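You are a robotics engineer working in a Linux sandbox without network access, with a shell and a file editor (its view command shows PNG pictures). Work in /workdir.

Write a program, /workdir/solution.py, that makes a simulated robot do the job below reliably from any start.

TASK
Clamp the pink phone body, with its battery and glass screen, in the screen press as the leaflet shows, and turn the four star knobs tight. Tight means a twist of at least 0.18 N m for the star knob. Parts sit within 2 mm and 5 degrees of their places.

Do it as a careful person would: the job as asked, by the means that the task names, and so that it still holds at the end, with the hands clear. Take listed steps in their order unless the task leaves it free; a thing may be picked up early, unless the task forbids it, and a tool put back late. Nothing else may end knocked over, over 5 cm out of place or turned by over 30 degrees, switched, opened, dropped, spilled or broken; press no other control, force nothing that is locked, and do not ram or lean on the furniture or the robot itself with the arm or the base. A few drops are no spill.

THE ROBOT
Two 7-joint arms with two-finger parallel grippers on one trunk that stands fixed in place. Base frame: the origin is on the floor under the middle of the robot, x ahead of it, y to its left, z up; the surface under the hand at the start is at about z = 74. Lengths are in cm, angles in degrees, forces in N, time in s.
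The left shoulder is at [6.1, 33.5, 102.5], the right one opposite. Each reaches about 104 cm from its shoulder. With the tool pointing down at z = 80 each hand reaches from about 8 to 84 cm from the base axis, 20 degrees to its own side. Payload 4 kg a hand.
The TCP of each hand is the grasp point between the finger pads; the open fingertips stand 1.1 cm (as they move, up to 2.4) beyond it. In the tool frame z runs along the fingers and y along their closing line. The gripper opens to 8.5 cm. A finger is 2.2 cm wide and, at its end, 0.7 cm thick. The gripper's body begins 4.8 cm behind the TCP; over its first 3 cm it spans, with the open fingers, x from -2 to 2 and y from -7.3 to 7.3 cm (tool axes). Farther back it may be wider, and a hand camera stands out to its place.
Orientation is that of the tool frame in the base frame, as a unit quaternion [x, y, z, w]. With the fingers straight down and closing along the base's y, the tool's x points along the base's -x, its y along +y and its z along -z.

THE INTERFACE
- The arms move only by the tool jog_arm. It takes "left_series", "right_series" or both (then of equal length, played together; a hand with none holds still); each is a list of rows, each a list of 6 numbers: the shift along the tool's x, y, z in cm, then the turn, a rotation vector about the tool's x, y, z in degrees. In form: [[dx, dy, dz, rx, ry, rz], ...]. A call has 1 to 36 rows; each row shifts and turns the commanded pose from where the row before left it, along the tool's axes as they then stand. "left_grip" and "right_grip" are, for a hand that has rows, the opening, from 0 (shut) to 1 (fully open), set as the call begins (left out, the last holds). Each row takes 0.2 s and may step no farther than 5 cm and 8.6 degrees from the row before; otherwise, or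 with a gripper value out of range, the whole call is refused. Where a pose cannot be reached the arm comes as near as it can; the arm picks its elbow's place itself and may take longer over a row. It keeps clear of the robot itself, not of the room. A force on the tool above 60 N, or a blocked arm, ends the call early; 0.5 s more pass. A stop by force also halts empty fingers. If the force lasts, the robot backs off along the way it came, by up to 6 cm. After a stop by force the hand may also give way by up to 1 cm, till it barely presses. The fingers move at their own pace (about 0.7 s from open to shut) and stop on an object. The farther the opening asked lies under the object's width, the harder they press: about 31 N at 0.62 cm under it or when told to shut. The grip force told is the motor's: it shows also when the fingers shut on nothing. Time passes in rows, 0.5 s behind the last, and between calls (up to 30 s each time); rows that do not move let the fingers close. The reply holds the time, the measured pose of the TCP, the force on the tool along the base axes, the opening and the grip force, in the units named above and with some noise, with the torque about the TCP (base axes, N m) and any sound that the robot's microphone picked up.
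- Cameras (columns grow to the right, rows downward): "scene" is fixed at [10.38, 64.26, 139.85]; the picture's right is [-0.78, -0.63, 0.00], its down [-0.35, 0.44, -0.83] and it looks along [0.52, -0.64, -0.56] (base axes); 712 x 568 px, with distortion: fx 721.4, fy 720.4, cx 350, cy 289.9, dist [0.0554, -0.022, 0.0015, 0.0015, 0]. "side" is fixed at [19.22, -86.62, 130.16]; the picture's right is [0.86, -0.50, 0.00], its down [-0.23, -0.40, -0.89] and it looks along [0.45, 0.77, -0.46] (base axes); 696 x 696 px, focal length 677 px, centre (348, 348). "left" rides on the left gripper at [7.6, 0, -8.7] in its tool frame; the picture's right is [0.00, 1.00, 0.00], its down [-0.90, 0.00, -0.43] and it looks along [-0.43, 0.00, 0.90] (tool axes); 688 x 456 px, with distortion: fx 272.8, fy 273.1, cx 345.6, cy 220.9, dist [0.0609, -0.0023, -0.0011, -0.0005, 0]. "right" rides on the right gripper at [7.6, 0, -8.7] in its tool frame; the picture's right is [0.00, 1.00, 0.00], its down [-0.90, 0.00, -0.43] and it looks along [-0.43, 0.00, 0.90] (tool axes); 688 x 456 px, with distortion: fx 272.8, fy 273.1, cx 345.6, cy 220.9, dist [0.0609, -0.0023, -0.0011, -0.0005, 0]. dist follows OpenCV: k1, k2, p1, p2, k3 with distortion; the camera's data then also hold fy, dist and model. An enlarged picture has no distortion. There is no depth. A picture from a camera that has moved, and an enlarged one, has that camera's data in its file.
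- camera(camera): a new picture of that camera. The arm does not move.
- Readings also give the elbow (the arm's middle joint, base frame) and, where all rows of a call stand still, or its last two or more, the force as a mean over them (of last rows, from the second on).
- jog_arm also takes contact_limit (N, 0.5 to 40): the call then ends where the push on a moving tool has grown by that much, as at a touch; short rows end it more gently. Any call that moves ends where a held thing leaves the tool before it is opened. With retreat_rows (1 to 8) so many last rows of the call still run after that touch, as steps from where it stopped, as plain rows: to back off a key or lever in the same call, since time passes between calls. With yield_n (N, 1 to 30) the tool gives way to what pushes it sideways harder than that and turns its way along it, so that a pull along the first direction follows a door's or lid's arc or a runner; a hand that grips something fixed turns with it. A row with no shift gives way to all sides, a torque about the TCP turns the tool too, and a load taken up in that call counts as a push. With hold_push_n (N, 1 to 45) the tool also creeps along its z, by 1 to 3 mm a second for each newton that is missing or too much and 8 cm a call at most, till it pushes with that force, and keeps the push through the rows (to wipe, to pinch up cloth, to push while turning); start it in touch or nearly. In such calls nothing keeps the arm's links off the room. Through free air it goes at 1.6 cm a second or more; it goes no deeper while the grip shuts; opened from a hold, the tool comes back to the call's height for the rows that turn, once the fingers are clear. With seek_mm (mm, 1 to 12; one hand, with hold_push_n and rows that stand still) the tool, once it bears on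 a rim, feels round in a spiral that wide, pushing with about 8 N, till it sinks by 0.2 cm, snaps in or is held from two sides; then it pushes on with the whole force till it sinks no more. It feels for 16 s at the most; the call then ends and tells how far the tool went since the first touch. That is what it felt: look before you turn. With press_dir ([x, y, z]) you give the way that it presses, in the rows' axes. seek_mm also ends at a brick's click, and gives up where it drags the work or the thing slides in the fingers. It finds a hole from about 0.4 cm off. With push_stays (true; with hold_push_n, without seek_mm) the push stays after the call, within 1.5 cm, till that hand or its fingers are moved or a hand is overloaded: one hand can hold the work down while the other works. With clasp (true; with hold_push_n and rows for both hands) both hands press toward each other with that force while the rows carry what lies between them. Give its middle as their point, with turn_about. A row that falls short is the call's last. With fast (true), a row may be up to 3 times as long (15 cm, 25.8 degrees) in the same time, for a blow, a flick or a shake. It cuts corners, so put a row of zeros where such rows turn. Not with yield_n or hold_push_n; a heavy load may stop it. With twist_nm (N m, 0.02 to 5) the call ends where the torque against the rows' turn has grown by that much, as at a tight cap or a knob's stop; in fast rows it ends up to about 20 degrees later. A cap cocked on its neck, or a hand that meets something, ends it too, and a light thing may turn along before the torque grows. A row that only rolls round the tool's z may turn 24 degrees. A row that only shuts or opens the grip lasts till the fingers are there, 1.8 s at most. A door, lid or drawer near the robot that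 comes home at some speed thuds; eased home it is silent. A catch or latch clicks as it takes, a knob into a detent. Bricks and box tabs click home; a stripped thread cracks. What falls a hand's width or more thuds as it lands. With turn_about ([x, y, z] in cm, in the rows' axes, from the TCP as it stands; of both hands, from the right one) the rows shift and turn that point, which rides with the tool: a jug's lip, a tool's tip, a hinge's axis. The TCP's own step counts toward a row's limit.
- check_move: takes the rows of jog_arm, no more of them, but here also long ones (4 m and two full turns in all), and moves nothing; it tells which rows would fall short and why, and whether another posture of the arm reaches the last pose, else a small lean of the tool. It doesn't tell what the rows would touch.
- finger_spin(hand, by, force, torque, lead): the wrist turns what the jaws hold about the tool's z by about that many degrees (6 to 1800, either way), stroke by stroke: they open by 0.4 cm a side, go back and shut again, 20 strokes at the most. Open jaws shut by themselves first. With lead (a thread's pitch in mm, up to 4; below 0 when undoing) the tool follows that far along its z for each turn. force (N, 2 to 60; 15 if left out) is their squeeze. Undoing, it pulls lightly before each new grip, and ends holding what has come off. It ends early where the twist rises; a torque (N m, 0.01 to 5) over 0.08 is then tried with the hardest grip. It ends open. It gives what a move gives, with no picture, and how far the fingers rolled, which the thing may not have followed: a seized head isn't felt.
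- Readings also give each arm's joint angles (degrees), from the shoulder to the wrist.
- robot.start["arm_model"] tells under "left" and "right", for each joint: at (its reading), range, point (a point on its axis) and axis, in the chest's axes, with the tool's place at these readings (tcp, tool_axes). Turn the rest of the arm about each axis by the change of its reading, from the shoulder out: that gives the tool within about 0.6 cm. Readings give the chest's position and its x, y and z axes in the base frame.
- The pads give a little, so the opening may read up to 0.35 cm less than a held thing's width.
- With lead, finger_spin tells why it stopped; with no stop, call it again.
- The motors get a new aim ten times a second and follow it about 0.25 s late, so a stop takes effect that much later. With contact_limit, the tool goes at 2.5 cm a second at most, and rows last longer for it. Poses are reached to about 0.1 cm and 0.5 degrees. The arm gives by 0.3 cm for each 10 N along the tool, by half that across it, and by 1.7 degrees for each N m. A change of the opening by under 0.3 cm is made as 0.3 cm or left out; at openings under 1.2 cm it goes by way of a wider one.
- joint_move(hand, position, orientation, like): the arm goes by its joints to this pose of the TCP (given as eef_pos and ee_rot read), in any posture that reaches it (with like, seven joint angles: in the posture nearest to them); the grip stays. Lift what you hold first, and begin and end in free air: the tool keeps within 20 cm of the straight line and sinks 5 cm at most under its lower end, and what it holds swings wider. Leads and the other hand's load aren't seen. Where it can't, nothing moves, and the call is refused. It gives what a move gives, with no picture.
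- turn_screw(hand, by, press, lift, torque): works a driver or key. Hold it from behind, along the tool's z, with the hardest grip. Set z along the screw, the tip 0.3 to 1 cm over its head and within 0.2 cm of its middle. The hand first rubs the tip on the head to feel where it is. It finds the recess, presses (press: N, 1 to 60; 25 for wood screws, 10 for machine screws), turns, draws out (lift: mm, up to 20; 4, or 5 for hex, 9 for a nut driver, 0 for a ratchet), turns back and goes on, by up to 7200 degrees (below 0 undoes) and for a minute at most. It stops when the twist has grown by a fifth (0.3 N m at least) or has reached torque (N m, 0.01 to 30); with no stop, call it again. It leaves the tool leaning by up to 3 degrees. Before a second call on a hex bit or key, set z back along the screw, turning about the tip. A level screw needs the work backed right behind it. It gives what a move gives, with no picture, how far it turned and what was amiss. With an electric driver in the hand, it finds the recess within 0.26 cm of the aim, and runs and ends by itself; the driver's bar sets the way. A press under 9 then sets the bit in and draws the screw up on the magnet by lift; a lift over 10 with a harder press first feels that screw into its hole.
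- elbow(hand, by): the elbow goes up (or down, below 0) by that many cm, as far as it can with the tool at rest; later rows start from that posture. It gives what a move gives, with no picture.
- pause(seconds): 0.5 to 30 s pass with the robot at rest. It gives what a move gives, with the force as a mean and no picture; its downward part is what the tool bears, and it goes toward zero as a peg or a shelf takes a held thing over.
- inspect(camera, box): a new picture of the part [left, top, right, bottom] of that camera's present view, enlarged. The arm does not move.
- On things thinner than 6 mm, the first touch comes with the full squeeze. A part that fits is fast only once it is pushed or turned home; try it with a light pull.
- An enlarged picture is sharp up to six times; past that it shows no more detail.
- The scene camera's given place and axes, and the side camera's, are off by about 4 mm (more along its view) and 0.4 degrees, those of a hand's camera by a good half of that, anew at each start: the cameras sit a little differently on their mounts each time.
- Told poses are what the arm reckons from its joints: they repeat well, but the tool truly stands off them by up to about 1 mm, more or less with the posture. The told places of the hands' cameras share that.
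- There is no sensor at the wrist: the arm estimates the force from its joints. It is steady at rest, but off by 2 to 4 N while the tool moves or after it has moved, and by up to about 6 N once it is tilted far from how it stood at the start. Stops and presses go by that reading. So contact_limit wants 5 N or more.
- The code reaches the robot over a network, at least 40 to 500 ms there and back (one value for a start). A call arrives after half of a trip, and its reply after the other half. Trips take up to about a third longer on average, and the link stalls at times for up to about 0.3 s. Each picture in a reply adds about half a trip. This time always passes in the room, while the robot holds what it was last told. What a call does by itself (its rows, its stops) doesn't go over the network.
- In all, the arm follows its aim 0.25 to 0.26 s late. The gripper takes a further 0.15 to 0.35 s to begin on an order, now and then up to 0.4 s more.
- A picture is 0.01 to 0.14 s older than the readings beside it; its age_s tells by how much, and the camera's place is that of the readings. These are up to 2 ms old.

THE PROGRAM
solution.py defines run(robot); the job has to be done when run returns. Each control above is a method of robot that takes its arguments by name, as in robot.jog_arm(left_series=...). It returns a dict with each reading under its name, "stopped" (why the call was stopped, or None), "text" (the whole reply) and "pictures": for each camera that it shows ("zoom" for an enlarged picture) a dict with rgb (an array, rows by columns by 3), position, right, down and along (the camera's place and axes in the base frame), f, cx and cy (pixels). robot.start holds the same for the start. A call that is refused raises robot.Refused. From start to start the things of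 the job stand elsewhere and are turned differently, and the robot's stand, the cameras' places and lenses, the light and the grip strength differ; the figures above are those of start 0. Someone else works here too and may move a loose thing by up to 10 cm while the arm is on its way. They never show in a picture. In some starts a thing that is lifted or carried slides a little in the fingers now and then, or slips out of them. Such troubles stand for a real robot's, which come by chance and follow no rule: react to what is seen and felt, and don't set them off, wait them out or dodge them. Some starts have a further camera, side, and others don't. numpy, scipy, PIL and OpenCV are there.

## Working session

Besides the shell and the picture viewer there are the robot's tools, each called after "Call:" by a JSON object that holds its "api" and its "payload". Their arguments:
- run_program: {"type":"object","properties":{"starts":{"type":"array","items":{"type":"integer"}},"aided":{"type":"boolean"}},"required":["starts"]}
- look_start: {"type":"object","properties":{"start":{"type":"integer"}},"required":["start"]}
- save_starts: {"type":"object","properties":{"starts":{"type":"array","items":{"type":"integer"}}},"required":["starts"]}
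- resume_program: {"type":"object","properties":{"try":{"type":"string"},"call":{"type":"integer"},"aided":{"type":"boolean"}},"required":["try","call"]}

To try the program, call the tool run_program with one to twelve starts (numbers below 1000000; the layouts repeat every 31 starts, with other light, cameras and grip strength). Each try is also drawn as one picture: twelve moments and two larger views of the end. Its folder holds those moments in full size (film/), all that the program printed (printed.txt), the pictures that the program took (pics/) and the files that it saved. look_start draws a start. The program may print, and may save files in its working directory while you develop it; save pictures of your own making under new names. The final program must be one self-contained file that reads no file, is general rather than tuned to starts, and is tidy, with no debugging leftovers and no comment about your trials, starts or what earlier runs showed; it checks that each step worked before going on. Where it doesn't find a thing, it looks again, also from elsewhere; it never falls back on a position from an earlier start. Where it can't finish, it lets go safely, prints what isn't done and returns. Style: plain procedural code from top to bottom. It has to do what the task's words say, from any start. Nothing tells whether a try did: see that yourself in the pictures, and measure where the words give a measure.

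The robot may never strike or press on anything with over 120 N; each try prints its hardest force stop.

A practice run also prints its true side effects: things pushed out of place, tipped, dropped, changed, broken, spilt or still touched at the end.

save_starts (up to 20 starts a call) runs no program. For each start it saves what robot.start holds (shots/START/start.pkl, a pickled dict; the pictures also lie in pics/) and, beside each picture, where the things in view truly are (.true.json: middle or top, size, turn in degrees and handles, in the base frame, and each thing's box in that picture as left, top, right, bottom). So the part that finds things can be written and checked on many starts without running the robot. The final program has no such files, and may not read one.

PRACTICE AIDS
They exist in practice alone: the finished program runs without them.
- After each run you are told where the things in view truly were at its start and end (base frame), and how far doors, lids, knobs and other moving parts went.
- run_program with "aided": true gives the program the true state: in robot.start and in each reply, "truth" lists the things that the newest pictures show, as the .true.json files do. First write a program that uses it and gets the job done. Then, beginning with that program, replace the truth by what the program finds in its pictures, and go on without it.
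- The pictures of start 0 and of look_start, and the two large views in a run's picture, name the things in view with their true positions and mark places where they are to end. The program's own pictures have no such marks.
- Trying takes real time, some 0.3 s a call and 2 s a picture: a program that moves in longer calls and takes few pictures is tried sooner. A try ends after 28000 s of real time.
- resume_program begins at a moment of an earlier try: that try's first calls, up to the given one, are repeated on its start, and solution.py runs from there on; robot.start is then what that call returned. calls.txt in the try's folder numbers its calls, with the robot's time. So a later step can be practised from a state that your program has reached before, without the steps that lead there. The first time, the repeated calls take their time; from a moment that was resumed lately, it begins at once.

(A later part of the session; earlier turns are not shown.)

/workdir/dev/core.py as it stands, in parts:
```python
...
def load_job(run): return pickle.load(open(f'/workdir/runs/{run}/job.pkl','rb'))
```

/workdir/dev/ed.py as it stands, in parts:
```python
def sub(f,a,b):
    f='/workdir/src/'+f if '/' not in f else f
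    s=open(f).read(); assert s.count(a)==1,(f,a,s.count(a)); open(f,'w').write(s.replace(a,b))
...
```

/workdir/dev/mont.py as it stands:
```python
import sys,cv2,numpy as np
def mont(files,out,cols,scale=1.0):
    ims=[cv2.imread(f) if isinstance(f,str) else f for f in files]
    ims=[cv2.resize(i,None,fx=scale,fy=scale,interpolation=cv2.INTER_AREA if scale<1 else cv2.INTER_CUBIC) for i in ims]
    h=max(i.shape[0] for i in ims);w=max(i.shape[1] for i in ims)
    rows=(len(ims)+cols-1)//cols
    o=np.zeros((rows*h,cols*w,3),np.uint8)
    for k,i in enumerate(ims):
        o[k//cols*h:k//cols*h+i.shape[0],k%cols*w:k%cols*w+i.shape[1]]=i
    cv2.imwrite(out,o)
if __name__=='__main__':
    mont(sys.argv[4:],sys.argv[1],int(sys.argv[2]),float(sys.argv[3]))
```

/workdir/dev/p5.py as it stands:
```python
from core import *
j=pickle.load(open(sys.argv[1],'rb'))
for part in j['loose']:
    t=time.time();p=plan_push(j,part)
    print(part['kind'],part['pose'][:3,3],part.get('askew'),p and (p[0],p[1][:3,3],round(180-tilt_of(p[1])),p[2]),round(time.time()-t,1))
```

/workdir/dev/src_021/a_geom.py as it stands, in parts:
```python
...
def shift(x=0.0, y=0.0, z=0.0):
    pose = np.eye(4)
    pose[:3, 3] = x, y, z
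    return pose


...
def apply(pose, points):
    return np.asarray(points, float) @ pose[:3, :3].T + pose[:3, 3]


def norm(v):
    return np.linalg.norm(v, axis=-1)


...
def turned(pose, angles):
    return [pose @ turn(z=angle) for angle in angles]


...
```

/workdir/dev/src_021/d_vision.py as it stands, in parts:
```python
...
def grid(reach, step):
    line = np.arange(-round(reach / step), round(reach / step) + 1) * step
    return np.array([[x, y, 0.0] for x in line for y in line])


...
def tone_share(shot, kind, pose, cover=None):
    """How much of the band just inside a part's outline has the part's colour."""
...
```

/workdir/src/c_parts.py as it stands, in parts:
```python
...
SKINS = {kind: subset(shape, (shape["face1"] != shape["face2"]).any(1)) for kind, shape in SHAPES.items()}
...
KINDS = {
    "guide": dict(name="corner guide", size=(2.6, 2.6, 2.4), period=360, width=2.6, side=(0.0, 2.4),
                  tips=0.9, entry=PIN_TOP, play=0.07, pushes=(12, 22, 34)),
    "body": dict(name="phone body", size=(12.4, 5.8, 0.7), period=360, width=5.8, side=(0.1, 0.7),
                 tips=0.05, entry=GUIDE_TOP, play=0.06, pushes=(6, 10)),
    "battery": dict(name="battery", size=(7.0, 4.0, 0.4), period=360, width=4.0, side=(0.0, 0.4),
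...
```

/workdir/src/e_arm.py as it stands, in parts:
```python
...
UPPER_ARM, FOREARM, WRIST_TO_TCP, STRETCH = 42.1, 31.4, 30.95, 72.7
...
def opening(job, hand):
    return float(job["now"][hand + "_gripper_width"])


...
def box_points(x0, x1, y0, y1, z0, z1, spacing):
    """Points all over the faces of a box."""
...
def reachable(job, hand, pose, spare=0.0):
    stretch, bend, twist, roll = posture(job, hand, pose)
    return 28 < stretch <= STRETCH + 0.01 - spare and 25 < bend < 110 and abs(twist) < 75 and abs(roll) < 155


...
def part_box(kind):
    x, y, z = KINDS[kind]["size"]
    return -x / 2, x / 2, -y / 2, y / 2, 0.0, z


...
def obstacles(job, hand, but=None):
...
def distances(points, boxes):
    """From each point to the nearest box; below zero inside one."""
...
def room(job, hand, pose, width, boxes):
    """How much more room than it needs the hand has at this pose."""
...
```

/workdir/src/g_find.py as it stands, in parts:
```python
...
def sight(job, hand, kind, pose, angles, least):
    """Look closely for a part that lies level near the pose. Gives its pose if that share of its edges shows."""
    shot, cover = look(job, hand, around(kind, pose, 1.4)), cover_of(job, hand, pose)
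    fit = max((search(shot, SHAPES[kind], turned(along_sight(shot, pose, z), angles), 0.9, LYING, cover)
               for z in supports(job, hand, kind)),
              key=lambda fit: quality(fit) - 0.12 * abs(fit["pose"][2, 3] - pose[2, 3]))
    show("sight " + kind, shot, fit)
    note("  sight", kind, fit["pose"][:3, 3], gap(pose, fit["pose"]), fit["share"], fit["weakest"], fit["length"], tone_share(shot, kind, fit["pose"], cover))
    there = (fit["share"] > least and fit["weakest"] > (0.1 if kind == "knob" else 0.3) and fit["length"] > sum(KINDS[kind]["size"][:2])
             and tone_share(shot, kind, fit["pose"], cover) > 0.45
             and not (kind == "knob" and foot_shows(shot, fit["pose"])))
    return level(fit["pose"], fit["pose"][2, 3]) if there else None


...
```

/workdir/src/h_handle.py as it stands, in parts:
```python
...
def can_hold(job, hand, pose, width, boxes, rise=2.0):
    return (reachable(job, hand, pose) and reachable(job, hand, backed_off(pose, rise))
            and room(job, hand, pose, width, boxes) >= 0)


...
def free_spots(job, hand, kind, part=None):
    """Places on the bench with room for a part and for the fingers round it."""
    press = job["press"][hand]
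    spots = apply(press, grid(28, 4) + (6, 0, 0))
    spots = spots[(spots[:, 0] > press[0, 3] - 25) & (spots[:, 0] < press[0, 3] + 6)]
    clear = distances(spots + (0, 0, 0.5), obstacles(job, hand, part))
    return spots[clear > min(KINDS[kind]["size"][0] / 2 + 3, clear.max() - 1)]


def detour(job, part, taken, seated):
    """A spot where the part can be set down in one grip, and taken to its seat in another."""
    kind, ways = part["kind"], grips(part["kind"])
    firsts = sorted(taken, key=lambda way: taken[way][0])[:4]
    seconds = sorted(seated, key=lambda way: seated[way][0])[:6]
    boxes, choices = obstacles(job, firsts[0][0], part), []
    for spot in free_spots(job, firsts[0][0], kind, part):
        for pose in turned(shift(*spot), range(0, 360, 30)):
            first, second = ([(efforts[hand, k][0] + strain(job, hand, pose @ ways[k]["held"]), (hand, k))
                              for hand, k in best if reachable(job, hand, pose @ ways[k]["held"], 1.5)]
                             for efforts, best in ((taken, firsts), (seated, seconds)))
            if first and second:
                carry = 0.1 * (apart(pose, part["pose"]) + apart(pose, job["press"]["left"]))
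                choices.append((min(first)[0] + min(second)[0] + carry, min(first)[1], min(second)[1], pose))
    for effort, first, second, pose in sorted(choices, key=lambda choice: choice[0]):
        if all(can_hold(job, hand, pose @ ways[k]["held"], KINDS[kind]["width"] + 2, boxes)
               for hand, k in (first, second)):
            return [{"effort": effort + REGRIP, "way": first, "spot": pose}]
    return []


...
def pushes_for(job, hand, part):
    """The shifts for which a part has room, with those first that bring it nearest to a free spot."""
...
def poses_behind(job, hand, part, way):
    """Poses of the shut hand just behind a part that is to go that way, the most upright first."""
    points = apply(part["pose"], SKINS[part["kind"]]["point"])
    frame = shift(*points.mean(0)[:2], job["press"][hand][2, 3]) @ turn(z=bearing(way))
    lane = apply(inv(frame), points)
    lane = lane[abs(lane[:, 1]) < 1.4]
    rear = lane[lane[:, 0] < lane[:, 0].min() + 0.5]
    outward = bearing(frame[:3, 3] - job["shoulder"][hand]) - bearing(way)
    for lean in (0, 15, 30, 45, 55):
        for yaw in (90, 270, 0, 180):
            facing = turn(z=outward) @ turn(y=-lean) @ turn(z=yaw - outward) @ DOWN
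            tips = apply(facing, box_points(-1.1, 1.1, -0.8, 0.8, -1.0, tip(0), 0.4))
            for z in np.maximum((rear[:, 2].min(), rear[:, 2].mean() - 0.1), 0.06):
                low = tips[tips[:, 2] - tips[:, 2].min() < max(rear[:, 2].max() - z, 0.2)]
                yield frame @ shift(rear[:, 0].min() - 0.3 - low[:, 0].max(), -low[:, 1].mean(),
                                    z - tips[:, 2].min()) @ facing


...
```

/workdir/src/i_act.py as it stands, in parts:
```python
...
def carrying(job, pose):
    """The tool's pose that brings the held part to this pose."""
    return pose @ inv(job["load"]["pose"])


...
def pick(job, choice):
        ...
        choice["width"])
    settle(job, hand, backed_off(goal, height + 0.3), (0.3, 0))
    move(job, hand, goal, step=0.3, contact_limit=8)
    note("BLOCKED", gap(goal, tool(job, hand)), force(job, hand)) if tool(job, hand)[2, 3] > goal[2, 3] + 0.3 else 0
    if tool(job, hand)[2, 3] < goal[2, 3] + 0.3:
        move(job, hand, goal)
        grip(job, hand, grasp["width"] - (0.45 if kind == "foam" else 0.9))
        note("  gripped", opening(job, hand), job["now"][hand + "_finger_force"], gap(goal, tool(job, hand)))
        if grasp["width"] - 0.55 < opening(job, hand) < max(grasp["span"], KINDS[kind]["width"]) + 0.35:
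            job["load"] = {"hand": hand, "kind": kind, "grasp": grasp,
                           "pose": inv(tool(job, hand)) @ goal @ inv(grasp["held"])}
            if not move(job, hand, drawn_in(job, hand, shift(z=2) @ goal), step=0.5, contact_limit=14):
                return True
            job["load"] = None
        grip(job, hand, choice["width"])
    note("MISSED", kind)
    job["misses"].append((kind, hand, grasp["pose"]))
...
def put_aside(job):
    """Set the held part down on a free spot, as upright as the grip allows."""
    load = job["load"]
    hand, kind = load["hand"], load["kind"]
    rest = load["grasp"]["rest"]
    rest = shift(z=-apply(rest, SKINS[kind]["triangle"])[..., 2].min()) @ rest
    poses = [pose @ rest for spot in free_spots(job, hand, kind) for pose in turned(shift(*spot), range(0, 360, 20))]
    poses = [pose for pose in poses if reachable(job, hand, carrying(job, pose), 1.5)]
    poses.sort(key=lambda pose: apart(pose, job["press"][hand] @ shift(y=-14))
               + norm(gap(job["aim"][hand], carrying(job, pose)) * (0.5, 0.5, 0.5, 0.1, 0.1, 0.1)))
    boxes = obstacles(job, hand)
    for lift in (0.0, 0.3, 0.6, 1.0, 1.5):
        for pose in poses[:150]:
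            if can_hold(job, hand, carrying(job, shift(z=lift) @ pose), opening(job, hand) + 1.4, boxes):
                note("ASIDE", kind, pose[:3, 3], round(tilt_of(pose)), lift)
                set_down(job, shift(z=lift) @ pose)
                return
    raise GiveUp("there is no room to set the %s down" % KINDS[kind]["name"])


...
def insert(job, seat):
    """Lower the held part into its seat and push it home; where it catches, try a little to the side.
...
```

View /workdir/view/a.png

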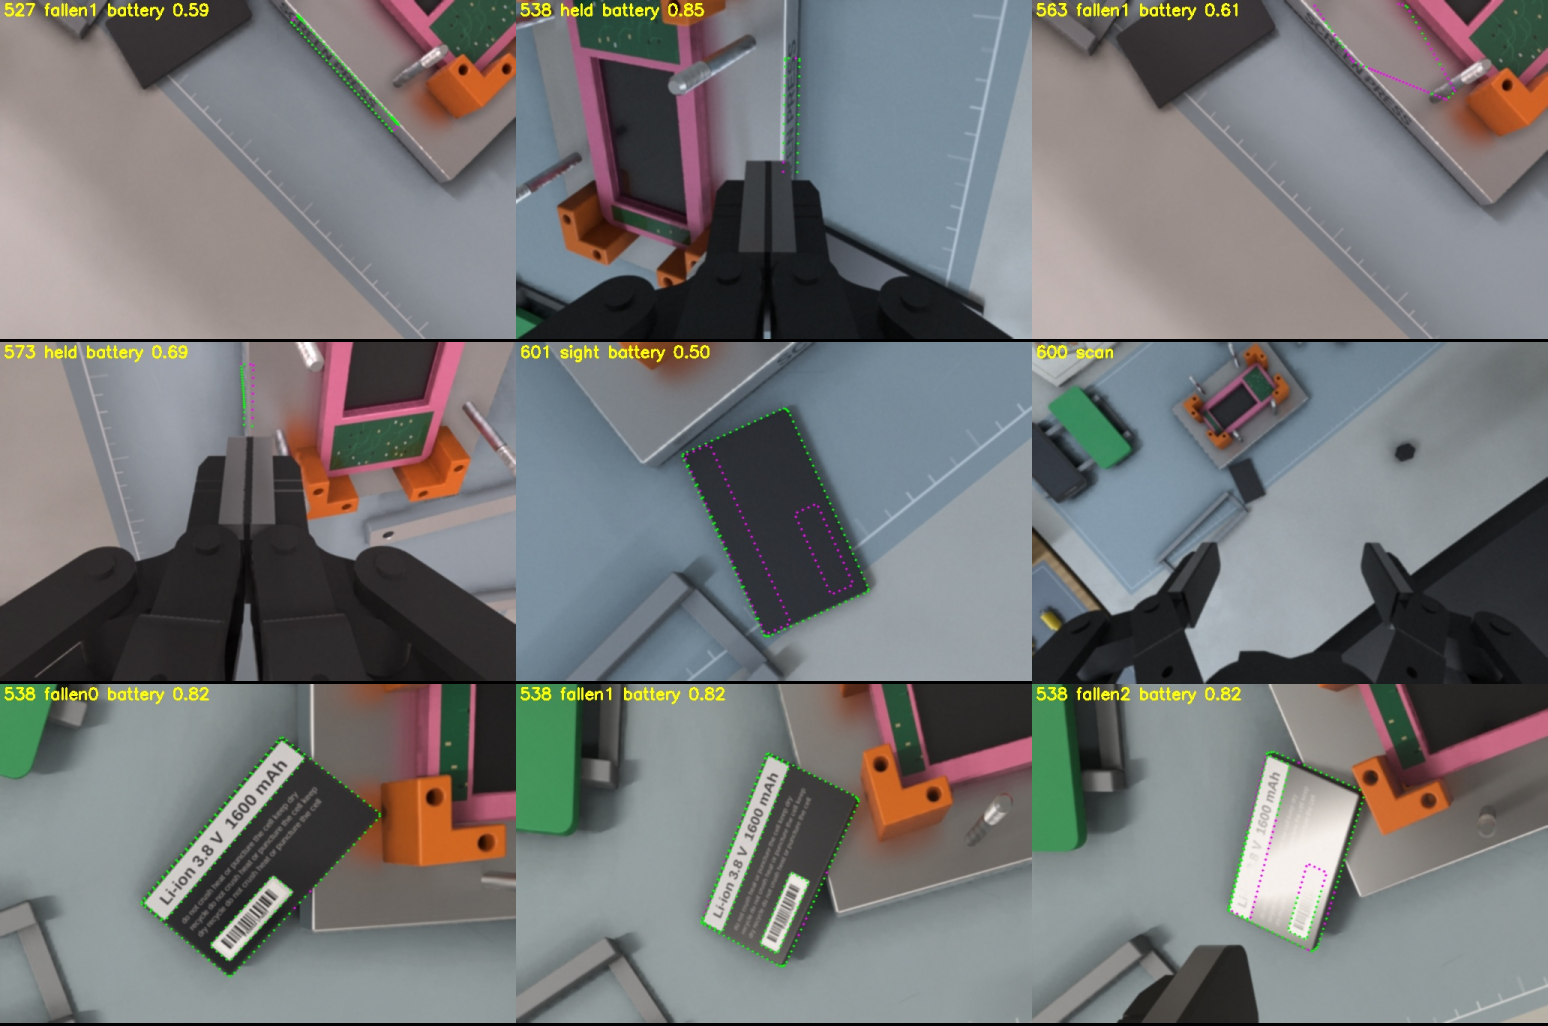

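```bash
cd /workdir; cat dev/core.py dev/l3.py dev/l4.py; grep -n "gripped" runs/027_start44/log.txt | tail -n 2; grep -nE "DROP|ASIDE|fallen|PUSH|PLAN|MISSED|SLIPPED|not there|sight" runs/027_start48/log.txt | tail -n 45 | head -n 32 | cut -c1-140; cat src/d_vision.py | sed -n 95,268p
```

```text
import glob,pickle,sys,time,json,os
sys.path.insert(0,'/workdir/dev')
from mont import mont
for _f in sorted(glob.glob('/workdir/src/[a-y]_*.py')): exec(compile(open(_f).read(),_f,'exec'))
np.set_printoptions(precision=3,suppress=True,linewidth=200)
def draw(fit,k=0,img=None,shot=None):
    if not fit['matches']: return np.clip(shot['rgb'][:,:,::-1]*1.2,0,255).astype(np.uint8).copy() if img is None else img
    m=fit['matches'][k]
    if img is None: img=np.clip(m['shot']['rgb'][:,:,::-1]*1.2,0,255).astype(np.uint8).copy()
    px=project(m['shot'],apply(fit['pose'],m['point']))[0];a=agreement(m,fit['pose'],.09)
    for p,w in zip(px,a): cv2.circle(img,(int(p[0]*16),int(p[1]*16)),16,(0,255,0) if w>.5 else (0,0,255),-1,cv2.LINE_AA,4)
    return img
def tool_of(r,h):
    T=np.eye(4);T[:3,:3]=Rotation.from_quat(r[h+'_ee_rot']).as_matrix();T[:3,3]=r[h+'_eef_pos'];return T
def note(*a): print('  ',*[round(float(x),3) if isinstance(x,(float,np.floating)) else x for x in a])
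def show(*a): pass
def load_shot(run,n,job,hand=None,width=8.5):
    calls=[int(l.split()[0]) for l in open(f'/workdir/runs/{run}/calls.txt') if l.split()[-1] in('camera','inspect')]
    fs=sorted((f for f in glob.glob(f'/workdir/runs/{run}/pics/*.json') if '/000_' not in f and 'true' not in f),key=lambda f:int(os.path.basename(f).split('_')[0]))
    f=fs[calls.index(n)];p=json.load(open(f));p['rgb']=cv2.imread(f[:-4]+'png')[:,:,::-1]
    hand=hand or f.split('_')[-1][:-5]
    sh=make_shot(p,job['correction'][hand]);sh['tool']=sh['told']@inv(job['mount'][hand]);sh['cover']=hand_cover(width,sh['tool']);return sh
def load_job(run): return pickle.load(open(f'/workdir/runs/{run}/job.pkl','rb'))
from core import *
import core
ims=[];fits=[]
_r=core.refine
def refine2(*a,**k):
    f=_r(*a,**k);fits.append(f);return f
core.refine=refine2;core.note=lambda *a:0
for a in sys.argv[1:]:
    r,n=a.split(':');r=r if '_' in r else '019_start'+r
    j=pickle.load(open('runs/%s/loc_%04d.pkl'%(r,int(n)),'rb'));shots=j['shots']
    for s in shots: s['rgb']=s['rgb'] if s['rgb'].ndim==3 else cv2.imdecode(s['rgb'],1).astype(np.float32);s['gx']=cv2.Sobel(s['rgb'],cv2.CV_32F,1,0)/8;s['gy']=cv2.Sobel(s['rgb'],cv2.CV_32F,0,1)/8
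    t=time.time();fits.clear()
    h,k,pt,reach=(j['seek']+(11,))[:4]
    p=next((f['pose'] for f in fit_fallen(j,h,shots,k,pt,reach) if f['share']>.58 and f['share']+2*f['ends']>1.52 and f['weakest']>.2),None);print(a,k,' ->',None if p is None else (p[:3,3],round(tilt_of(p))),round(time.time()-t))
    fits.sort(key=quality,reverse=True);shown=[]
    for f in fits:
        if len(shown)<2 and all(norm(gap(f['pose'],g)[:3])>.5 or f['pose'][:3,2]@g[:3,2]<.95 for g in shown) and f['matches']:
            shown.append(f['pose'])
            L=sum(np.bincount(m['group'],m['length'],3) for m in f['matches']);F=sum(np.bincount(m['group'],agreement(m,f['pose'],.09)*m['length'],3) for m in f['matches'])
            print('    ',f['pose'][:3,3].round(1),round(tilt_of(f['pose'])),'%.2f %.2f'%(f['share'],f['weakest']),L.round(),(F/np.maximum(L,.01)).round(2))
    fit=fits[0]
    for i,m in enumerate(fit['matches']+[fit['matches'][-1]]*(3-len(fit['matches']))):
        im=draw(fit,min(i,len(fit['matches'])-1));c=project(m['shot'],fit['pose'][None,:3,3])[0][0];r=60 if k in('guide','knob') else 150
        im=cv2.resize(cv2.getRectSubPix(im,(2*r,2*r),tuple(c)),(300,300));cv2.putText(im,a,(5,20),0,.6,(0,255,255),2);ims.append(im)
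if ims: mont(ims,'view/a.png',6 if len(ims)<25 else 9,0.9 if len(ims)<25 else .6)
from core import *
for a in sys.argv[1:]:
    r,n=a.split(':');r=r if '_' in r else '019_start'+r
    j=pickle.load(open('runs/%s/loc_%04d.pkl'%(r,int(n)),'rb'));shots=j['shots']
    for s in shots: s['rgb']=s['rgb'] if s['rgb'].ndim==3 else cv2.imdecode(s['rgb'],1).astype(np.float32);s['gx']=cv2.Sobel(s['rgb'],cv2.CV_32F,1,0)/8;s['gy']=cv2.Sobel(s['rgb'],cv2.CV_32F,0,1)/8
    h,k,pt,reach=(j['seek']+(11,))[:4];j['misses']=[]
    p=next((f['pose'] for f in fit_fallen(j,h,shots,k,pt,reach) if f['share']>.55 and f['share']+2*f['ends']>1.52 and f['weakest']>.2),None)
    if p is None: print(a,'none');continue
    part={'kind':k,'pose':right_way_up(k,p),'askew':True};j['loose'].append(part)
    t=time.time();j['caution']=1;c=plan(j,part,{}) or plan(dict(j,caution=.3),part,{})
    if not c: print(a,k,p[:3,3],'NO PLAN',time.time()-t);continue
    g=part['pose']@c['grasp']['pose'];pad=apply(g,[(x,0,tip(c['grasp']['width'])) for x in(-1.1,1.1)])
    print(a,k,p[:3,3].round(1),'tilt %.0f'%tilt_of(p),c['hand'],'lean %.0f rest %.0f w %.2f effort %.0f'%(180-tilt_of(g),tilt_of(c['grasp']['rest']),c['grasp']['width'],c['effort']+999),'tips',(pad[:,2]-apply(part['pose'],SKINS[k]['point'])[:,2].min()).round(2),'t %.0f'%(time.time()-t),len(odd_grips(part)))
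176:[536 944s]   gripped 0.0 24.6 [ 0.04 -0.03  0.02 -0.01  0.2   0.03]
184:[571 1014s]   gripped 0.0 23.1 [ 0.02  0.02 -0.09 -0.3  -0.2   0.09]
294:[742 1195s]   fallen knob [ 58.28 -17.25  74.05] 1 -94 0.8 0.76 0.62 [  0.   -0.    0.1  -2.1  -0.2 119.4]
295:[742 1195s] PLAN knob right [-0.    0.   -2.97  0.    0.   60.  ] 4.2 [ 58.28 -17.25  74.  ] 0 ['seat']
296:[744 1205s]   sight knob [ 58.2  -17.29  74.  ] [ 0.04 -0.08  0.    0.    0.    0.22] 0.89 0.77 22.19 1.0
299:[753 1221s] DROP knob 5
300:[754 1223s] SLIPPED knob [ 59.54 -12.66  83.74]
302:[765 1243s]   sight knob [ 67.04 -31.78  73.99] [ 0.01 -0.01 -0.    0.   -0.   -3.87] 0.45 0.34 21.31 0.86
303:[771 1254s]   sight knob [25.52 -8.36 73.91] [ 0.14  0.08 -0.    0.   -0.   48.96] 0.3 0.3 21.39 0.72
304:[775 1261s]   sight knob [ 67.02 -31.56  73.99] [ 0.06  0.01 -0.   -0.    0.    6.54] 0.31 0.3 20.39 0.69
305:[782 1274s]   sight knob [ 19.97 -44.47  74.  ] [ 0.03 -0.04  0.    0.    0.   60.43] 0.61 0.59 5.62 1.0
306:[782 1274s] PLAN knob right [ -0.    -0.    -2.97  -0.     0.   -60.  ] 4.2 [ 57.12 -21.53  73.91] 0 ['seat']
307:[784 1280s]   sight knob [ 58.05 -21.96  74.  ] [-1.02 -0.14  0.09  0.    0.   -8.  ] 0.0 0.05 21.38 0.3
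309:[796 1299s]   fallen knob [ 66.58 -30.46  75.41] 90 16 0.88 0.86 0.65 [ 0.  -0.  -0.   0.9  1.5 60.3]
310:[796 1299s] PLAN knob right [   0.46    1.19   -2.5    46.09   31.68 -103.53] 4.2 [ 66.58 -30.46  75.41] 90 []
314:[806 1324s] ASIDE knob [53.58 -6.98 73.99] 0 0.0
316:[812 1337s] PLAN knob left [  -0.     -0.     -2.97   -0.     -0.   -120.  ] 4.2 [53.61 -7.   74.  ] 0 ['seat']
317:[815 1348s]   sight knob [53.58 -7.05 73.91] [-0.05 -0.04 -0.08 -0.   -0.    0.93] 0.93 0.91 20.73 1.0
326:[839 1390s] PLAN knob right [   0.32    0.     -3.12   15.69    0.   -179.32] 4.2 [ 83.79 -38.24  74.  ] 0 ['seat']
327:[842 1403s]   sight knob [ 83.71 -38.17  74.  ] [-0.07  0.08  0.    0.   -0.   -0.2 ] 0.83 0.69 20.39 1.0
336:[865 1442s] PLAN knob right [   0.58    0.     -3.13   31.26    0.   -177.27] 4.2 [ 86.87 -32.63  74.  ] 0 ['spot']
337:[867 1451s]   sight knob [ 86.77 -32.59  74.  ] [-0.09  0.06  0.    0.   -0.   -0.35] 0.86 0.75 18.69 1.0
341:[881 1474s] PLAN knob right [  -0.     -0.     -2.97   -0.     -0.   -180.  ] 4.2 [ 69.6  -19.01  74.  ] 0 ['seat']
342:[883 1477s]   sight knob [ 69.57 -18.98  74.  ] [-0.02  0.04  0.   -0.   -0.    0.23] 0.9 0.82 22.76 1.0
345:[892 1493s] DROP knob 6
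346:[893 1494s] SLIPPED knob [ 69.97 -14.34  83.57]
348:[907 1519s]   fallen knob [ 65.88 -19.26  76.06] 179 -4 0.82 0.83 0.78 [   0.    -0.    -0.     0.2    0.3 -179.7]
349:[907 1519s] PLAN knob right [ -0.34   0.79   0.65  78.41 118.47 -30.1 ] 4.2 [ 65.88 -19.26  76.06] 179 []
353:[917 1544s] ASIDE knob [49.58 -6.98 75.4 ] 88 0.0
355:[935 1581s]   fallen knob [49.12 -7.74 75.42] 89 -132 0.85 0.84 0.76 [  0.   -0.1   0.    0.3  -0.1 122.2]
356:[935 1581s] PLAN knob left [ -1.82  -0.74  -1.99 -13.8   71.07  19.  ] 4.2 [49.12 -7.74 75.42] 89 []
360:[946 1610s] ASIDE knob [53.49 -7.   74.22] 22 0.0
362:[965 1650s]   fallen knob [52.83 -7.02 74.03] 0 162 0.79 0.76 0.56 [ -0.    0.   -0.1   0.7  -1.1 179.7]
363:[965 1650s] PLAN knob right [ -0.    -0.    -2.97  -0.     0.   -60.  ] 4.2 [52.83 -7.02 74.  ] 0 ['seat']
    pixels, normals, scale = outline_in(shot, seen, pose)
    span = max(reach * float(np.median(scale)), 2.0)
    steps = np.arange(-np.ceil(span) - 1, np.ceil(span) + 1.1)
    strength = edge_strength(shot, pixels[:, None] + steps[:, None] * normals[:, None], normals,
                             seen["hue"])
    before, middle, after = strength[:, :-2], strength[:, 1:-1], strength[:, 2:]
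    peaks = (middle >= before) & (middle > after) & (middle > 1.5)
    best = (peaks * np.sqrt(middle) * np.exp(-(steps[1:-1] / span) ** 2)).argmax(1)
    at = np.arange(len(best)), best
    bend = np.minimum(before[at] - 2 * middle[at] + after[at], -1e-6)
    offset = steps[best + 1] + np.clip(0.5 * (before[at] - after[at]) / bend, -0.5, 0.5)
    return {"shot": shot, "point": seen["point"], "normal": normals, "scale": scale,
            "found": pixels + offset[:, None] * normals, "length": seen["length"],
            "group": np.where((seen["face1"] == seen["face2"]).all(1), 2, abs(seen["tangent"][:, 0]) > 0.7),
            "trust": peaks[at] * np.minimum(middle[at] / 3.0, 1.0)}


def misfit(match, pose):
    """Distances in cm, across the line of sight, from the edge points to their edges."""
    pixels = project(match["shot"], apply(pose, match["point"]))[0]
    return ((pixels - match["found"]) * match["normal"]).sum(1) / match["scale"]


def agreement(match, pose, reach):
    reach = np.maximum(reach, 1.5 / match["scale"])
    return match["trust"] * np.maximum(1 - (misfit(match, pose) / reach) ** 2, 0) ** 2


def refine(shots, shape, pose, freedom, reach=0.25, cover=None, anchor=None):
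    """Fit a shape's edges to the shots. freedom: how far each of the six ways may stray.

    Gives the pose, the visible edges' length and the share of them that was found. "weakest" is the lowest
    such share among the short edges, the long edges and the markings; "ends" leaves the long edges out.
    """
    anchor = pose if anchor is None else anchor
    stiffness = np.diag(1 / np.maximum(np.array(freedom, float), 1e-4) ** 2)
    matches = []
    for stage, span in enumerate(np.geomspace(reach, 0.06, 5)):
        if stage in (0, 2):
            views = [(shot, visible(shot, shape, pose, cover)) for shot in shots]
        matches = [find_edges(shot, seen, pose, span) for shot, seen in views if len(seen["point"]) > 3]
        if not matches:
            return {"pose": pose, "share": 0.0, "ends": 0.0, "weakest": 0.0, "length": 0.0, "matches": []}
        for _ in range(3):
            weight = np.concatenate([agreement(m, pose, 1.2 * span) * m["length"] for m in matches])
            errors = np.array([np.concatenate([misfit(m, pose @ nudge(step)) for m in matches])
                               for step in np.vstack([np.zeros(6), 0.01 * np.eye(6)])])
            slopes = (errors[1:] - errors[0]) / 0.01
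            weighted = slopes * weight / 0.02 ** 2
            pose = pose @ nudge(np.linalg.solve(weighted @ slopes.T + stiffness,
                                                stiffness @ gap(pose, anchor) - weighted @ errors[0]))
    length = sum(np.bincount(m["group"], m["length"], 3) for m in matches)
    found = sum(np.bincount(m["group"], agreement(m, pose, 0.09) * m["length"], 3) for m in matches)
    return {"pose": pose, "matches": matches, "length": length.sum(), "share": found.sum() / length.sum(),
            "weakest": ((found + 0.5) / (length + 0.5)).min(), "ends": found[::2].sum() / (length[::2].sum() + 0.5)}


def quality(fit):
    return fit["share"] + fit["weakest"] / 2


def slide(shot, shape, pose, offsets, cover=None):
    """The best of the given shifts (base axes) of a pose, and how well it matches."""
    seen = visible(shot, shape, pose, cover)
    if len(seen["point"]) < 8:
        return 0.0, pose
    run_length = np.cumsum(seen["length"])
    seen = subset(seen, np.searchsorted(run_length, np.linspace(0, run_length[-1], 72)[1:-1]))
    normals = outline_in(shot, seen, pose)[1]
    pixels = project(shot, apply(pose, seen["point"])[:, None] + offsets)[0]
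    strength = edge_strength(shot, pixels, normals, seen["hue"])
    scores = (strength / (strength + 4.0)).mean(0)
    return float(scores.max()), shift(*offsets[scores.argmax()]) @ pose


def coarser(shot, point, step):
    """The shot with its edges widened to suit a search in steps of that size."""
    blur = 0.6 * step * shot["f"][0] / norm(point - shot["pose"][:3, 3])
    if blur < 1:
        return shot
    gain = float(np.hypot(blur, 1.4) / 1.4)
    return dict(shot, **{k: cv2.GaussianBlur(shot[k], (0, 0), blur) * gain for k in ("gx", "gy")})


def grid(reach, step):
    line = np.arange(-round(reach / step), round(reach / step) + 1) * step
    return np.array([[x, y, 0.0] for x in line for y in line])


def search(shot, shape, poses, reach, freedom, cover=None, step=0.15):
    """Fit a shape that stands about as one of the poses, and within reach of it on the level."""
    rough, offsets = coarser(shot, poses[0][:3, 3], step), grid(reach, step)
    trials = sorted((slide(rough, shape, pose, offsets, cover) for pose in poses), key=lambda trial: -trial[0])
    fits = [refine([shot], shape, start, freedom, wide * step, cover) for _, start in trials[:2] for wide in (1.6, 0.7)]
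    return max(fits, key=lambda fit: fit["share"])


def likeness(rgb, tone):
    """From 0 to 1, how well colours agree with a tone: a hue angle, "dark" or "grey"."""
    red, green, blue = np.moveaxis(np.log(np.maximum(rgb, 0) + 12), -1, 0)
    u, v = red - green, (red + green - 2 * blue) / np.sqrt(3)
    strength = np.hypot(u, v)
    if tone == "dark":
        return np.interp(strength, (0.35, 0.55), (1, 0)) * np.interp(rgb.max(-1), (70, 110), (1, 0.3))
    if tone == "grey":
        return np.interp(strength, (0.3, 0.45), (1, 0)) * np.interp(rgb.max(-1), (45, 70), (0, 1))
    return (np.interp(strength, (0.15, 0.35), (0, 1))
            * np.interp(abs(wrap(np.degrees(np.arctan2(v, u)) - tone)), (15, 27), (1, 0)))


def tone_share(shot, kind, pose, cover=None):
    """How much of the band just inside a part's outline has the part's colour."""
    seen = visible(shot, SKINS[kind], pose, cover)
    if len(seen["point"]) < 8:
        return 0.0
    pixels, normals, scale = outline_in(shot, seen, pose)
    inside = pixels - 0.25 * scale[:, None] * normals
    return float(likeness(sample(shot["rgb"], inside[None]), TONES[kind]).mean())


def top_view(shot, centre, reach):
    """The square round a point as seen from straight above: colours, and edges by their doubled angle."""
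    line = np.arange(-reach, reach, CELL)
    points = np.dstack(np.meshgrid(line, line, [0.0])) + centre
    pixels = project(shot, points)[0]
    free = np.ones(shot["rgb"].shape[:2], np.uint8)
    corners, depths = project(shot, shot["cover"])
    for triangle in corners[(depths > 1).all(1)]:
        cv2.fillConvexPoly(free, triangle.round().astype(np.int32), 0)
    valid = cv2.erode(in_view(shot, points) * sample(free, pixels), np.ones((3, 3)))
    rgb = cv2.GaussianBlur(sample(shot["rgb"], pixels), (0, 0), 0.6)
    gx, gy = cv2.Sobel(rgb, cv2.CV_32F, 1, 0) / 8, cv2.Sobel(rgb, cv2.CV_32F, 0, 1) / 8
    weight = valid / ((gx * gx + gy * gy).sum(2) + 16)
    return {"point": points, "valid": valid, "rgb": rgb,
            "cos": (gx * gx - gy * gy).sum(2) * weight, "sin": 2 * (gx * gy).sum(2) * weight}


def stamp(image, points, weights):
    """At each cell, the weighted sum of the image over the points set down round it."""
    half = int(abs(points[:, :2]).max() / CELL) + 3
    kernel = np.zeros((2 * half + 1, 2 * half + 1), np.float32)
    x, y = (points[:, :2] / CELL + half).round().astype(int).T
    np.add.at(kernel, (y, x), weights)
    return cv2.filter2D(image.astype(np.float32), -1, cv2.GaussianBlur(kernel, (3, 3), 0.6),
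                        borderType=cv2.BORDER_CONSTANT)


def proposals(shot, kind, centre, reach):
    """Likely poses of an upright part whose foot is as high as the centre, the best first."""
    skin = SKINS[kind]
    top = skin["point"][:, 2].max()
    rim = subset(skin, skin["point"][:, 2] > top - 0.01)
    view = top_view(shot, centre + (0, 0, top), reach)
    colour = likeness(view["rgb"], TONES[kind]) * view["valid"]
    lengthwise = (abs(rim["tangent"][:, 0]) > 0.7).astype(int)
    weights = rim["length"] / np.bincount(lengthwise, rim["length"])[lengthwise] / 2
    yaws = {"guide": range(0, 360, 15), "knob": range(0, 60, 20)}.get(kind, range(0, 180, 4))
    scores = []
    for yaw in yaws:
        stencil = moved(rim, turn(z=yaw))
        tx, ty = stencil["tangent"][:, :2].T
        outline = (stamp(view["cos"], stencil["point"], weights * (ty * ty - tx * tx))
                   + stamp(view["sin"], stencil["point"], weights * -2 * tx * ty))
        band = np.concatenate([stencil["point"][:, :2] + inset * np.c_[-ty, tx] for inset in (0.25, 0.5)])
        scores.append(outline * stamp(colour, band, np.tile(weights / 2, 2)))
    best, found = np.max(scores, 0), []
    while best.max() > 0.18 and len(found) < 8:
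        at = np.unravel_index(best.argmax(), best.shape)
        pose = shift(*view["point"][at][:2], centre[2]) @ turn(z=yaws[np.argmax([s[at] for s in scores])])
        found.append((float(best.max()), pose))
        best[(abs(apply(inv(pose), view["point"])) < abs(rim["point"]).max(0) + 1).all(2)] = 0
    return found
```

```bash
cd /workdir; cat runs/02[137]_start*/log.txt | grep "  sight" | python -c "
import sys,collections,numpy as np
d=collections.defaultdict(list)
for l in sys.stdin:
    w=l.split();k=w[3];s,wk,L,t=map(float,w[-4:])
    if s>.55 and t>.45 and wk>.1: d[k].append(L)
for k,v in d.items(): print(k,len(v),np.sort(v)[:8],np.median(v))
"; cat > dev/q1.py <<'E'
from core import *
s=pickle.load(open(sorted(glob.glob('shots/*/start.pkl'))[0],'rb'))
print([j['range'] for j in s['arm_model']['left']['joints']] if 'joints' in s['arm_model']['left'] else s['arm_model']['left'].keys())
j=load_job('027_start50');load=j['load'];hand,kind=load['hand'],load['kind'];print(hand,kind,j['press'][hand][:3,3],[(p['kind'],p['pose'][:2,3].round()) for p in j['loose']])
rest=load['grasp']['rest'];rest = shift(z=-apply(rest, SKINS[kind]["triangle"])[..., 2].min()) @ rest
sp=free_spots(j,hand,kind);print(sp.round(1))
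poses = [pose @ rest for spot in sp for pose in turned(shift(*spot), range(0, 360, 20))]
poses = [pose for pose in poses if reachable(j, hand, carrying(j, pose), 1.5)];print(len(poses))
b=obstacles(j,hand)
print([round(room(j,hand,carrying(j,p),7.2,b),1) for p in poses[:40]])
j=load_job('027_start43');print(j['press']['left'][:3,3],j['leaflet'][:3,3],[(p['kind'],p['pose'][:3,3].round(1)) for p in j['loose']])
part=j['loose'][0];w=pushes_for(j,'right',part);print(len(w),np.array(w[:5]))
E
python dev/q1.py
```

```text
body 88 [36.79 39.06 40.84 42.21 42.56 44.34 51.73 52.03] 62.57
foam 80 [34.77 34.77 34.77 34.77 34.77 34.77 34.77 34.77] 35.97
guide 343 [ 3.28 10.72 11.57 12.98 13.03 13.18 14.35 15.04] 18.27
glass 83 [44.45 44.95 44.95 44.95 44.95 44.95 44.95 44.95] 44.95
knob 327 [ 5.62  9.8  10.76 12.69 14.35 15.19 15.42 15.82] 21.62
battery 108 [26.44 36.25 36.9  42.08 43.   44.64 45.37 45.37] 46.09
plate 79 [30.49 31.   32.52 32.77 33.6  34.36 35.17 35.17] 37.05
bar 178 [22.65 23.39 29.07 29.12 30.7  31.97 31.97 31.97] 35.37
dict_keys(['at', 'range', 'point', 'axis', 'slides', 'tcp', 'tool_axes'])
left body [60.512 -5.05  73.941] [('foam', array([62., 17.])), ('glass', array([63., 26.])), ('battery', array([47., -0.])), ('bar', array([ 45., -15.])), ('plate', array([ 62., -34.])), ('knob', array([ 61., -25.])), ('knob', array([ 68., -19.])), ('knob', array([ 67., -41.])), ('knob', array([ 73., -26.])), ('bar', array([ 48., -31.]))]
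[[ 36.9 -35.3  74. ]
 [ 36.9 -39.3  74. ]]
0
[]
[60.535  0.076 73.949] [80.116  1.091 73.967] [('knob', array([68.8, -3. , 74.5]))]
54 [[ 0.003 -8.     0.   ]
 [ 0.003 -6.     0.   ]
 [ 2.074 -7.727  0.   ]
 [ 1.555 -5.795  0.   ]
 [ 0.002 -4.     0.   ]]
```

```bash
cd /workdir; python dev/mont.py view/a.png 3 0.75 runs/027_start43/dbg_1298_fallen?_knob.jpg runs/027_start48/dbg_0782_sight_knob.jpg runs/027_start48/dbg_0771_sight_knob.jpg runs/027_start50/dbg_0526_fallen1_body.jpg
```

```text
(no output)
```

View /workdir/view/a.png

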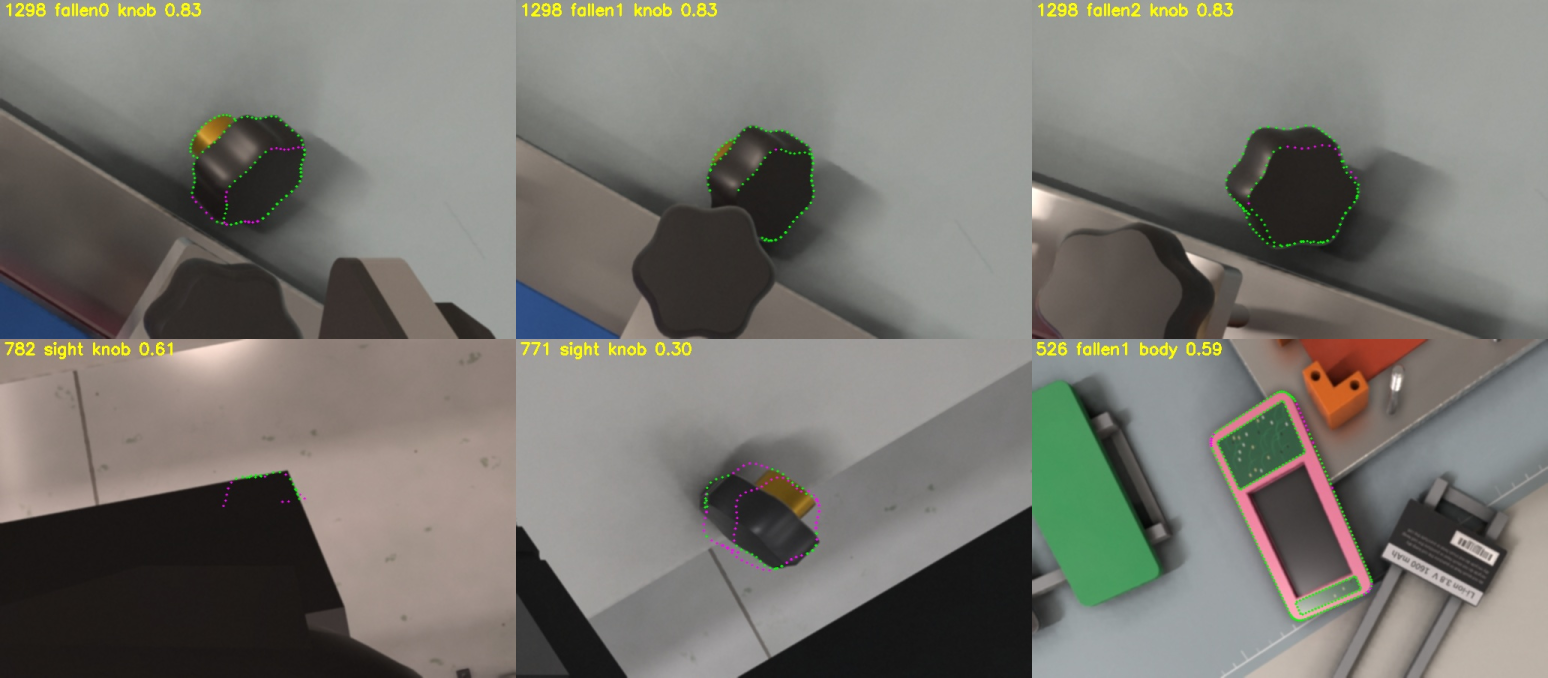

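```bash
cd /workdir; cp -r src dev/src_027; python - <<'E'
import sys,pickle,glob; sys.path.insert(0,'dev')
from ed import *
s=pickle.load(open(sorted(glob.glob('shots/*/start.pkl'))[0],'rb'));print(s['arm_model']['left']['range'])
sub('h_handle.py','''    """Places on the bench with room for a part and for the fingers round it."""
    press = job["press"][hand]
    spots = apply(press, grid(28, 4) + (6, 0, 0))
    spots = spots[(spots[:, 0] > press[0, 3] - 25) & (spots[:, 0] < press[0, 3] + 6)]
    clear = distances(spots + (0, 0, 0.5), obstacles(job, hand, part))
    return spots[clear > min(KINDS[kind]["size"][0] / 2 + 3, clear.max() - 1)]
''','''    """Places within the hand's reach with room for a part and the fingers round it, or else the roomiest."""
    press = job["press"][hand]
    spots = apply(press, grid(28, 4) + (6, 0, 0))
    spots = spots[(spots[:, 0] > press[0, 3] - 25) & (spots[:, 0] < press[0, 3] + 6)
                  & (norm((spots - job["shoulder"][hand])[:, :2]) < STRETCH - 3)]
    clear = distances(spots + (0, 0, 0.5), obstacles(job, hand, part))
    return spots[clear >= min(KINDS[kind]["size"][0] / 2 + 3, np.sort(clear)[-12])]


def lies_free(kind, pose, boxes):
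    return distances(apply(pose, box_points(*part_box(kind), 1.0)), boxes).min() > 1.5
''')
sub('h_handle.py','''        if all(can_hold(job, hand, pose @ ways[k]["held"], KINDS[kind]["width"] + 2, boxes)
               for hand, k in (first, second)):
''','''        if lies_free(kind, pose, boxes) and all(
                can_hold(job, hand, pose @ ways[k]["held"], KINDS[kind]["width"] + 2, boxes)
                for hand, k in (first, second)):
''')
sub('i_act.py','''    poses = [pose for pose in poses if reachable(job, hand, carrying(job, pose), 1.5)]
''','''    boxes = obstacles(job, hand)
    poses = [pose for pose in poses if reachable(job, hand, carrying(job, pose), 1.5) and lies_free(kind, pose, boxes)]
''')
sub('i_act.py','''0.1, 0.1, 0.1)))
    boxes = obstacles(job, hand)
''','''0.1, 0.1, 0.1)))
''')
sub('i_act.py','''        if grasp["width"] - 0.55 < opening(job, hand) < max(grasp["span"], KINDS[kind]["width"]) + 0.35:''',
'''        if max(grasp["width"] - 0.55, 0.04) < opening(job, hand) < max(grasp["span"], KINDS[kind]["width"]) + 0.35:''')
sub('h_handle.py','''    for lean in (0, 15, 30, 45, 55):
        for yaw in (90, 270, 0, 180):''','''    for lean, aside in [(lean, aside) for aside in (0, 0.8, -0.8) for lean in (0, -5, 15, 30, 45, 55)]:
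        for yaw in (90, 270, 0, 180):''')
sub('h_handle.py','''low[:, 0].max(), -low[:, 1].mean(),''','''low[:, 0].max(), aside - low[:, 1].mean(),''')
sub('g_find.py','''    there = (fit["share"] > least and fit["weakest"] > (0.1 if kind == "knob" else 0.3) and fit["length"] > sum(KINDS[kind]["size"][:2])
             and tone_share(shot, kind, fit["pose"], cover) > 0.45
''','''    there = (fit["share"] > least and fit["weakest"] > (0.1 if kind == "knob" else 0.3)
             and fit["length"] > 1.5 * sum(KINDS[kind]["size"][:2])
             and tone_share(shot, kind, fit["pose"], cover) > 0.45
''')
E
python dev/q1.py 2>&1 | tail -n 22 | cut -c1-250; python dev/p5.py runs/027_start43/job.pkl;  python dev/p5.py runs/027_start40/job.pkl; python dev/l3.py 027_start40:403 027_start40:424 027_start40:532 027_start44:415; python dev/l4.py 027_start40:538
```

```text
[[-175.0, 175.0], [-126.0, 126.0], [-175.0, 175.0], [2.0, 145.0], [-175.0, 175.0], [-117.0, 117.0], [-175.0, 175.0]]
dict_keys(['at', 'range', 'point', 'axis', 'slides', 'tcp', 'tool_axes'])
left body [60.512 -5.05  73.941] [('foam', array([62., 17.])), ('glass', array([63., 26.])), ('battery', array([47., -0.])), ('bar', array([ 45., -15.])), ('plate', array([ 62., -34.])), ('knob', array([ 61., -25.])), ('knob', array([ 68., -19.])), (
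[[ 36.3  16.7  74. ]
 [ 48.3  16.8  74. ]
 [ 48.3  12.8  74. ]
 [ 52.3   8.9  74. ]
 [ 36.4   0.7  74. ]
 [ 36.5  -3.3  74. ]
 [ 36.5  -7.3  74. ]
 [ 40.5  -7.3  74. ]
 [ 36.6 -11.3  74. ]
 [ 36.7 -23.3  74. ]
 [ 40.7 -23.3  74. ]
 [ 36.8 -27.3  74. ]]
171
[3.6, 5.0, 3.7, 2.3, 1.9, 1.9, 1.8, 5.0, 3.5, 2.1, 1.8, 1.9, 1.9, 1.9, 2.5, 1.7, 3.0, 3.2, 1.8, 0.7, 0.4, 0.5, 1.8, 3.1, 3.3, 1.9, 0.9, 0.5, 0.5, 0.4, 0.8, 0.7, 0.0, 0.0, 1.0, 2.0, 1.3, 1.3, 0.6, -0.1]
[60.535  0.076 73.949] [80.116  1.091 73.967] [('knob', array([68.8, -3. , 74.5]))]
54 [[ 0.003 -8.     0.   ]
 [ 0.003 -6.     0.   ]
 [ 2.074 -7.727  0.   ]
 [ 1.555 -5.795  0.   ]
 [ 0.002 -4.     0.   ]]
knob [68.787 -3.034 74.501] True ('right', array([68.74 , -6.42 , 77.366]), 5, array([0.517, 1.932, 0.   ])) 13.4
foam [66.67  29.031 74.926] None ('left', array([74.171, 30.179, 77.379]), 0, array([-7.908, -1.21 ,  0.   ])) 0.3
glass [69.968 37.432 74.908] None ('left', array([77.597, 36.577, 77.362]), 0, array([-7.95 ,  0.891,  0.   ])) 0.3
bar [41.961  4.683 73.927] None ('left', array([41.24 ,  1.909, 76.441]), 0, array([2.011, 7.743, 0.   ])) 0.3
plate [ 53.965 -16.005  73.909] None ('right', array([ 61.628, -15.552,  76.422]), 0, array([-5.99 , -0.354,  0.   ])) 0.3
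knob [ 57.556 -25.751  73.909] None ('right', array([ 55.28 , -26.913,  77.262]), 0, array([3.562, 1.82 , 0.   ])) 0.4
knob [ 67.724 -21.512  73.909] None ('right', array([ 69.884, -22.792,  77.263]), 0, array([-3.441,  2.039,  0.   ])) 0.4
knob [ 66.199 -29.561  73.908] None ('right', array([ 68.7  , -29.331,  77.262]), 0, array([-7.966, -0.732,  0.   ])) 0.3
knob [ 75.399 -21.114  73.907] None ('right', array([ 77.215, -22.847,  77.261]), 0, array([-5.788,  5.523,  0.   ])) 0.4
bar [66.834 -8.109 73.911] None ('right', array([73.498, -8.732, 76.65 ]), 15, array([-7.981,  0.552,  0.   ])) 0.3
battery [56.881 21.155 74.874] True ('left', array([61.804, 21.512, 77.448]), 0, array([-7.985, -0.493,  0.   ])) 0.1
027_start40:403 battery  -> (array([54.879, 10.832, 77.875]), 81) 5
     [54.9 10.8 77.9] 81 0.61 0.26 [25. 40.  4.] [0.63 0.64 0.16]
     [56.9 21.2 74.9] 12 0.54 0.30 [26. 40. 71.] [0.56 0.29 0.68]
027_start40:424 battery  -> (array([56.877, 21.149, 74.846]), 15) 5
     [56.9 21.1 74.8] 15 0.61 0.36 [25. 42. 71.] [0.59 0.36 0.77]
     [54.9 10.9 78. ] 81 0.61 0.27 [24. 41.  4.] [0.56 0.67 0.18]
027_start40:532 battery  -> (array([56.87 , 21.143, 74.918]), 16) 5
     [56.9 21.1 74.9] 16 0.62 0.42 [25. 42. 71.] [0.55 0.42 0.76]
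     [55.  10.2 78.7] 81 0.65 0.21 [21. 39.  6.] [0.64 0.74 0.15]
027_start44:415 battery  -> None 4
     [50.2  7.2 74. ] 0 0.49 0.15 [26. 42. 71.] [0.84 0.88 0.14]
027_start40:538 battery [56.9 21.2 74.9] tilt 15 left lean 15 rest 0 w 4.00 effort 4 tips [0.91 1.3 ] t 0 672
```

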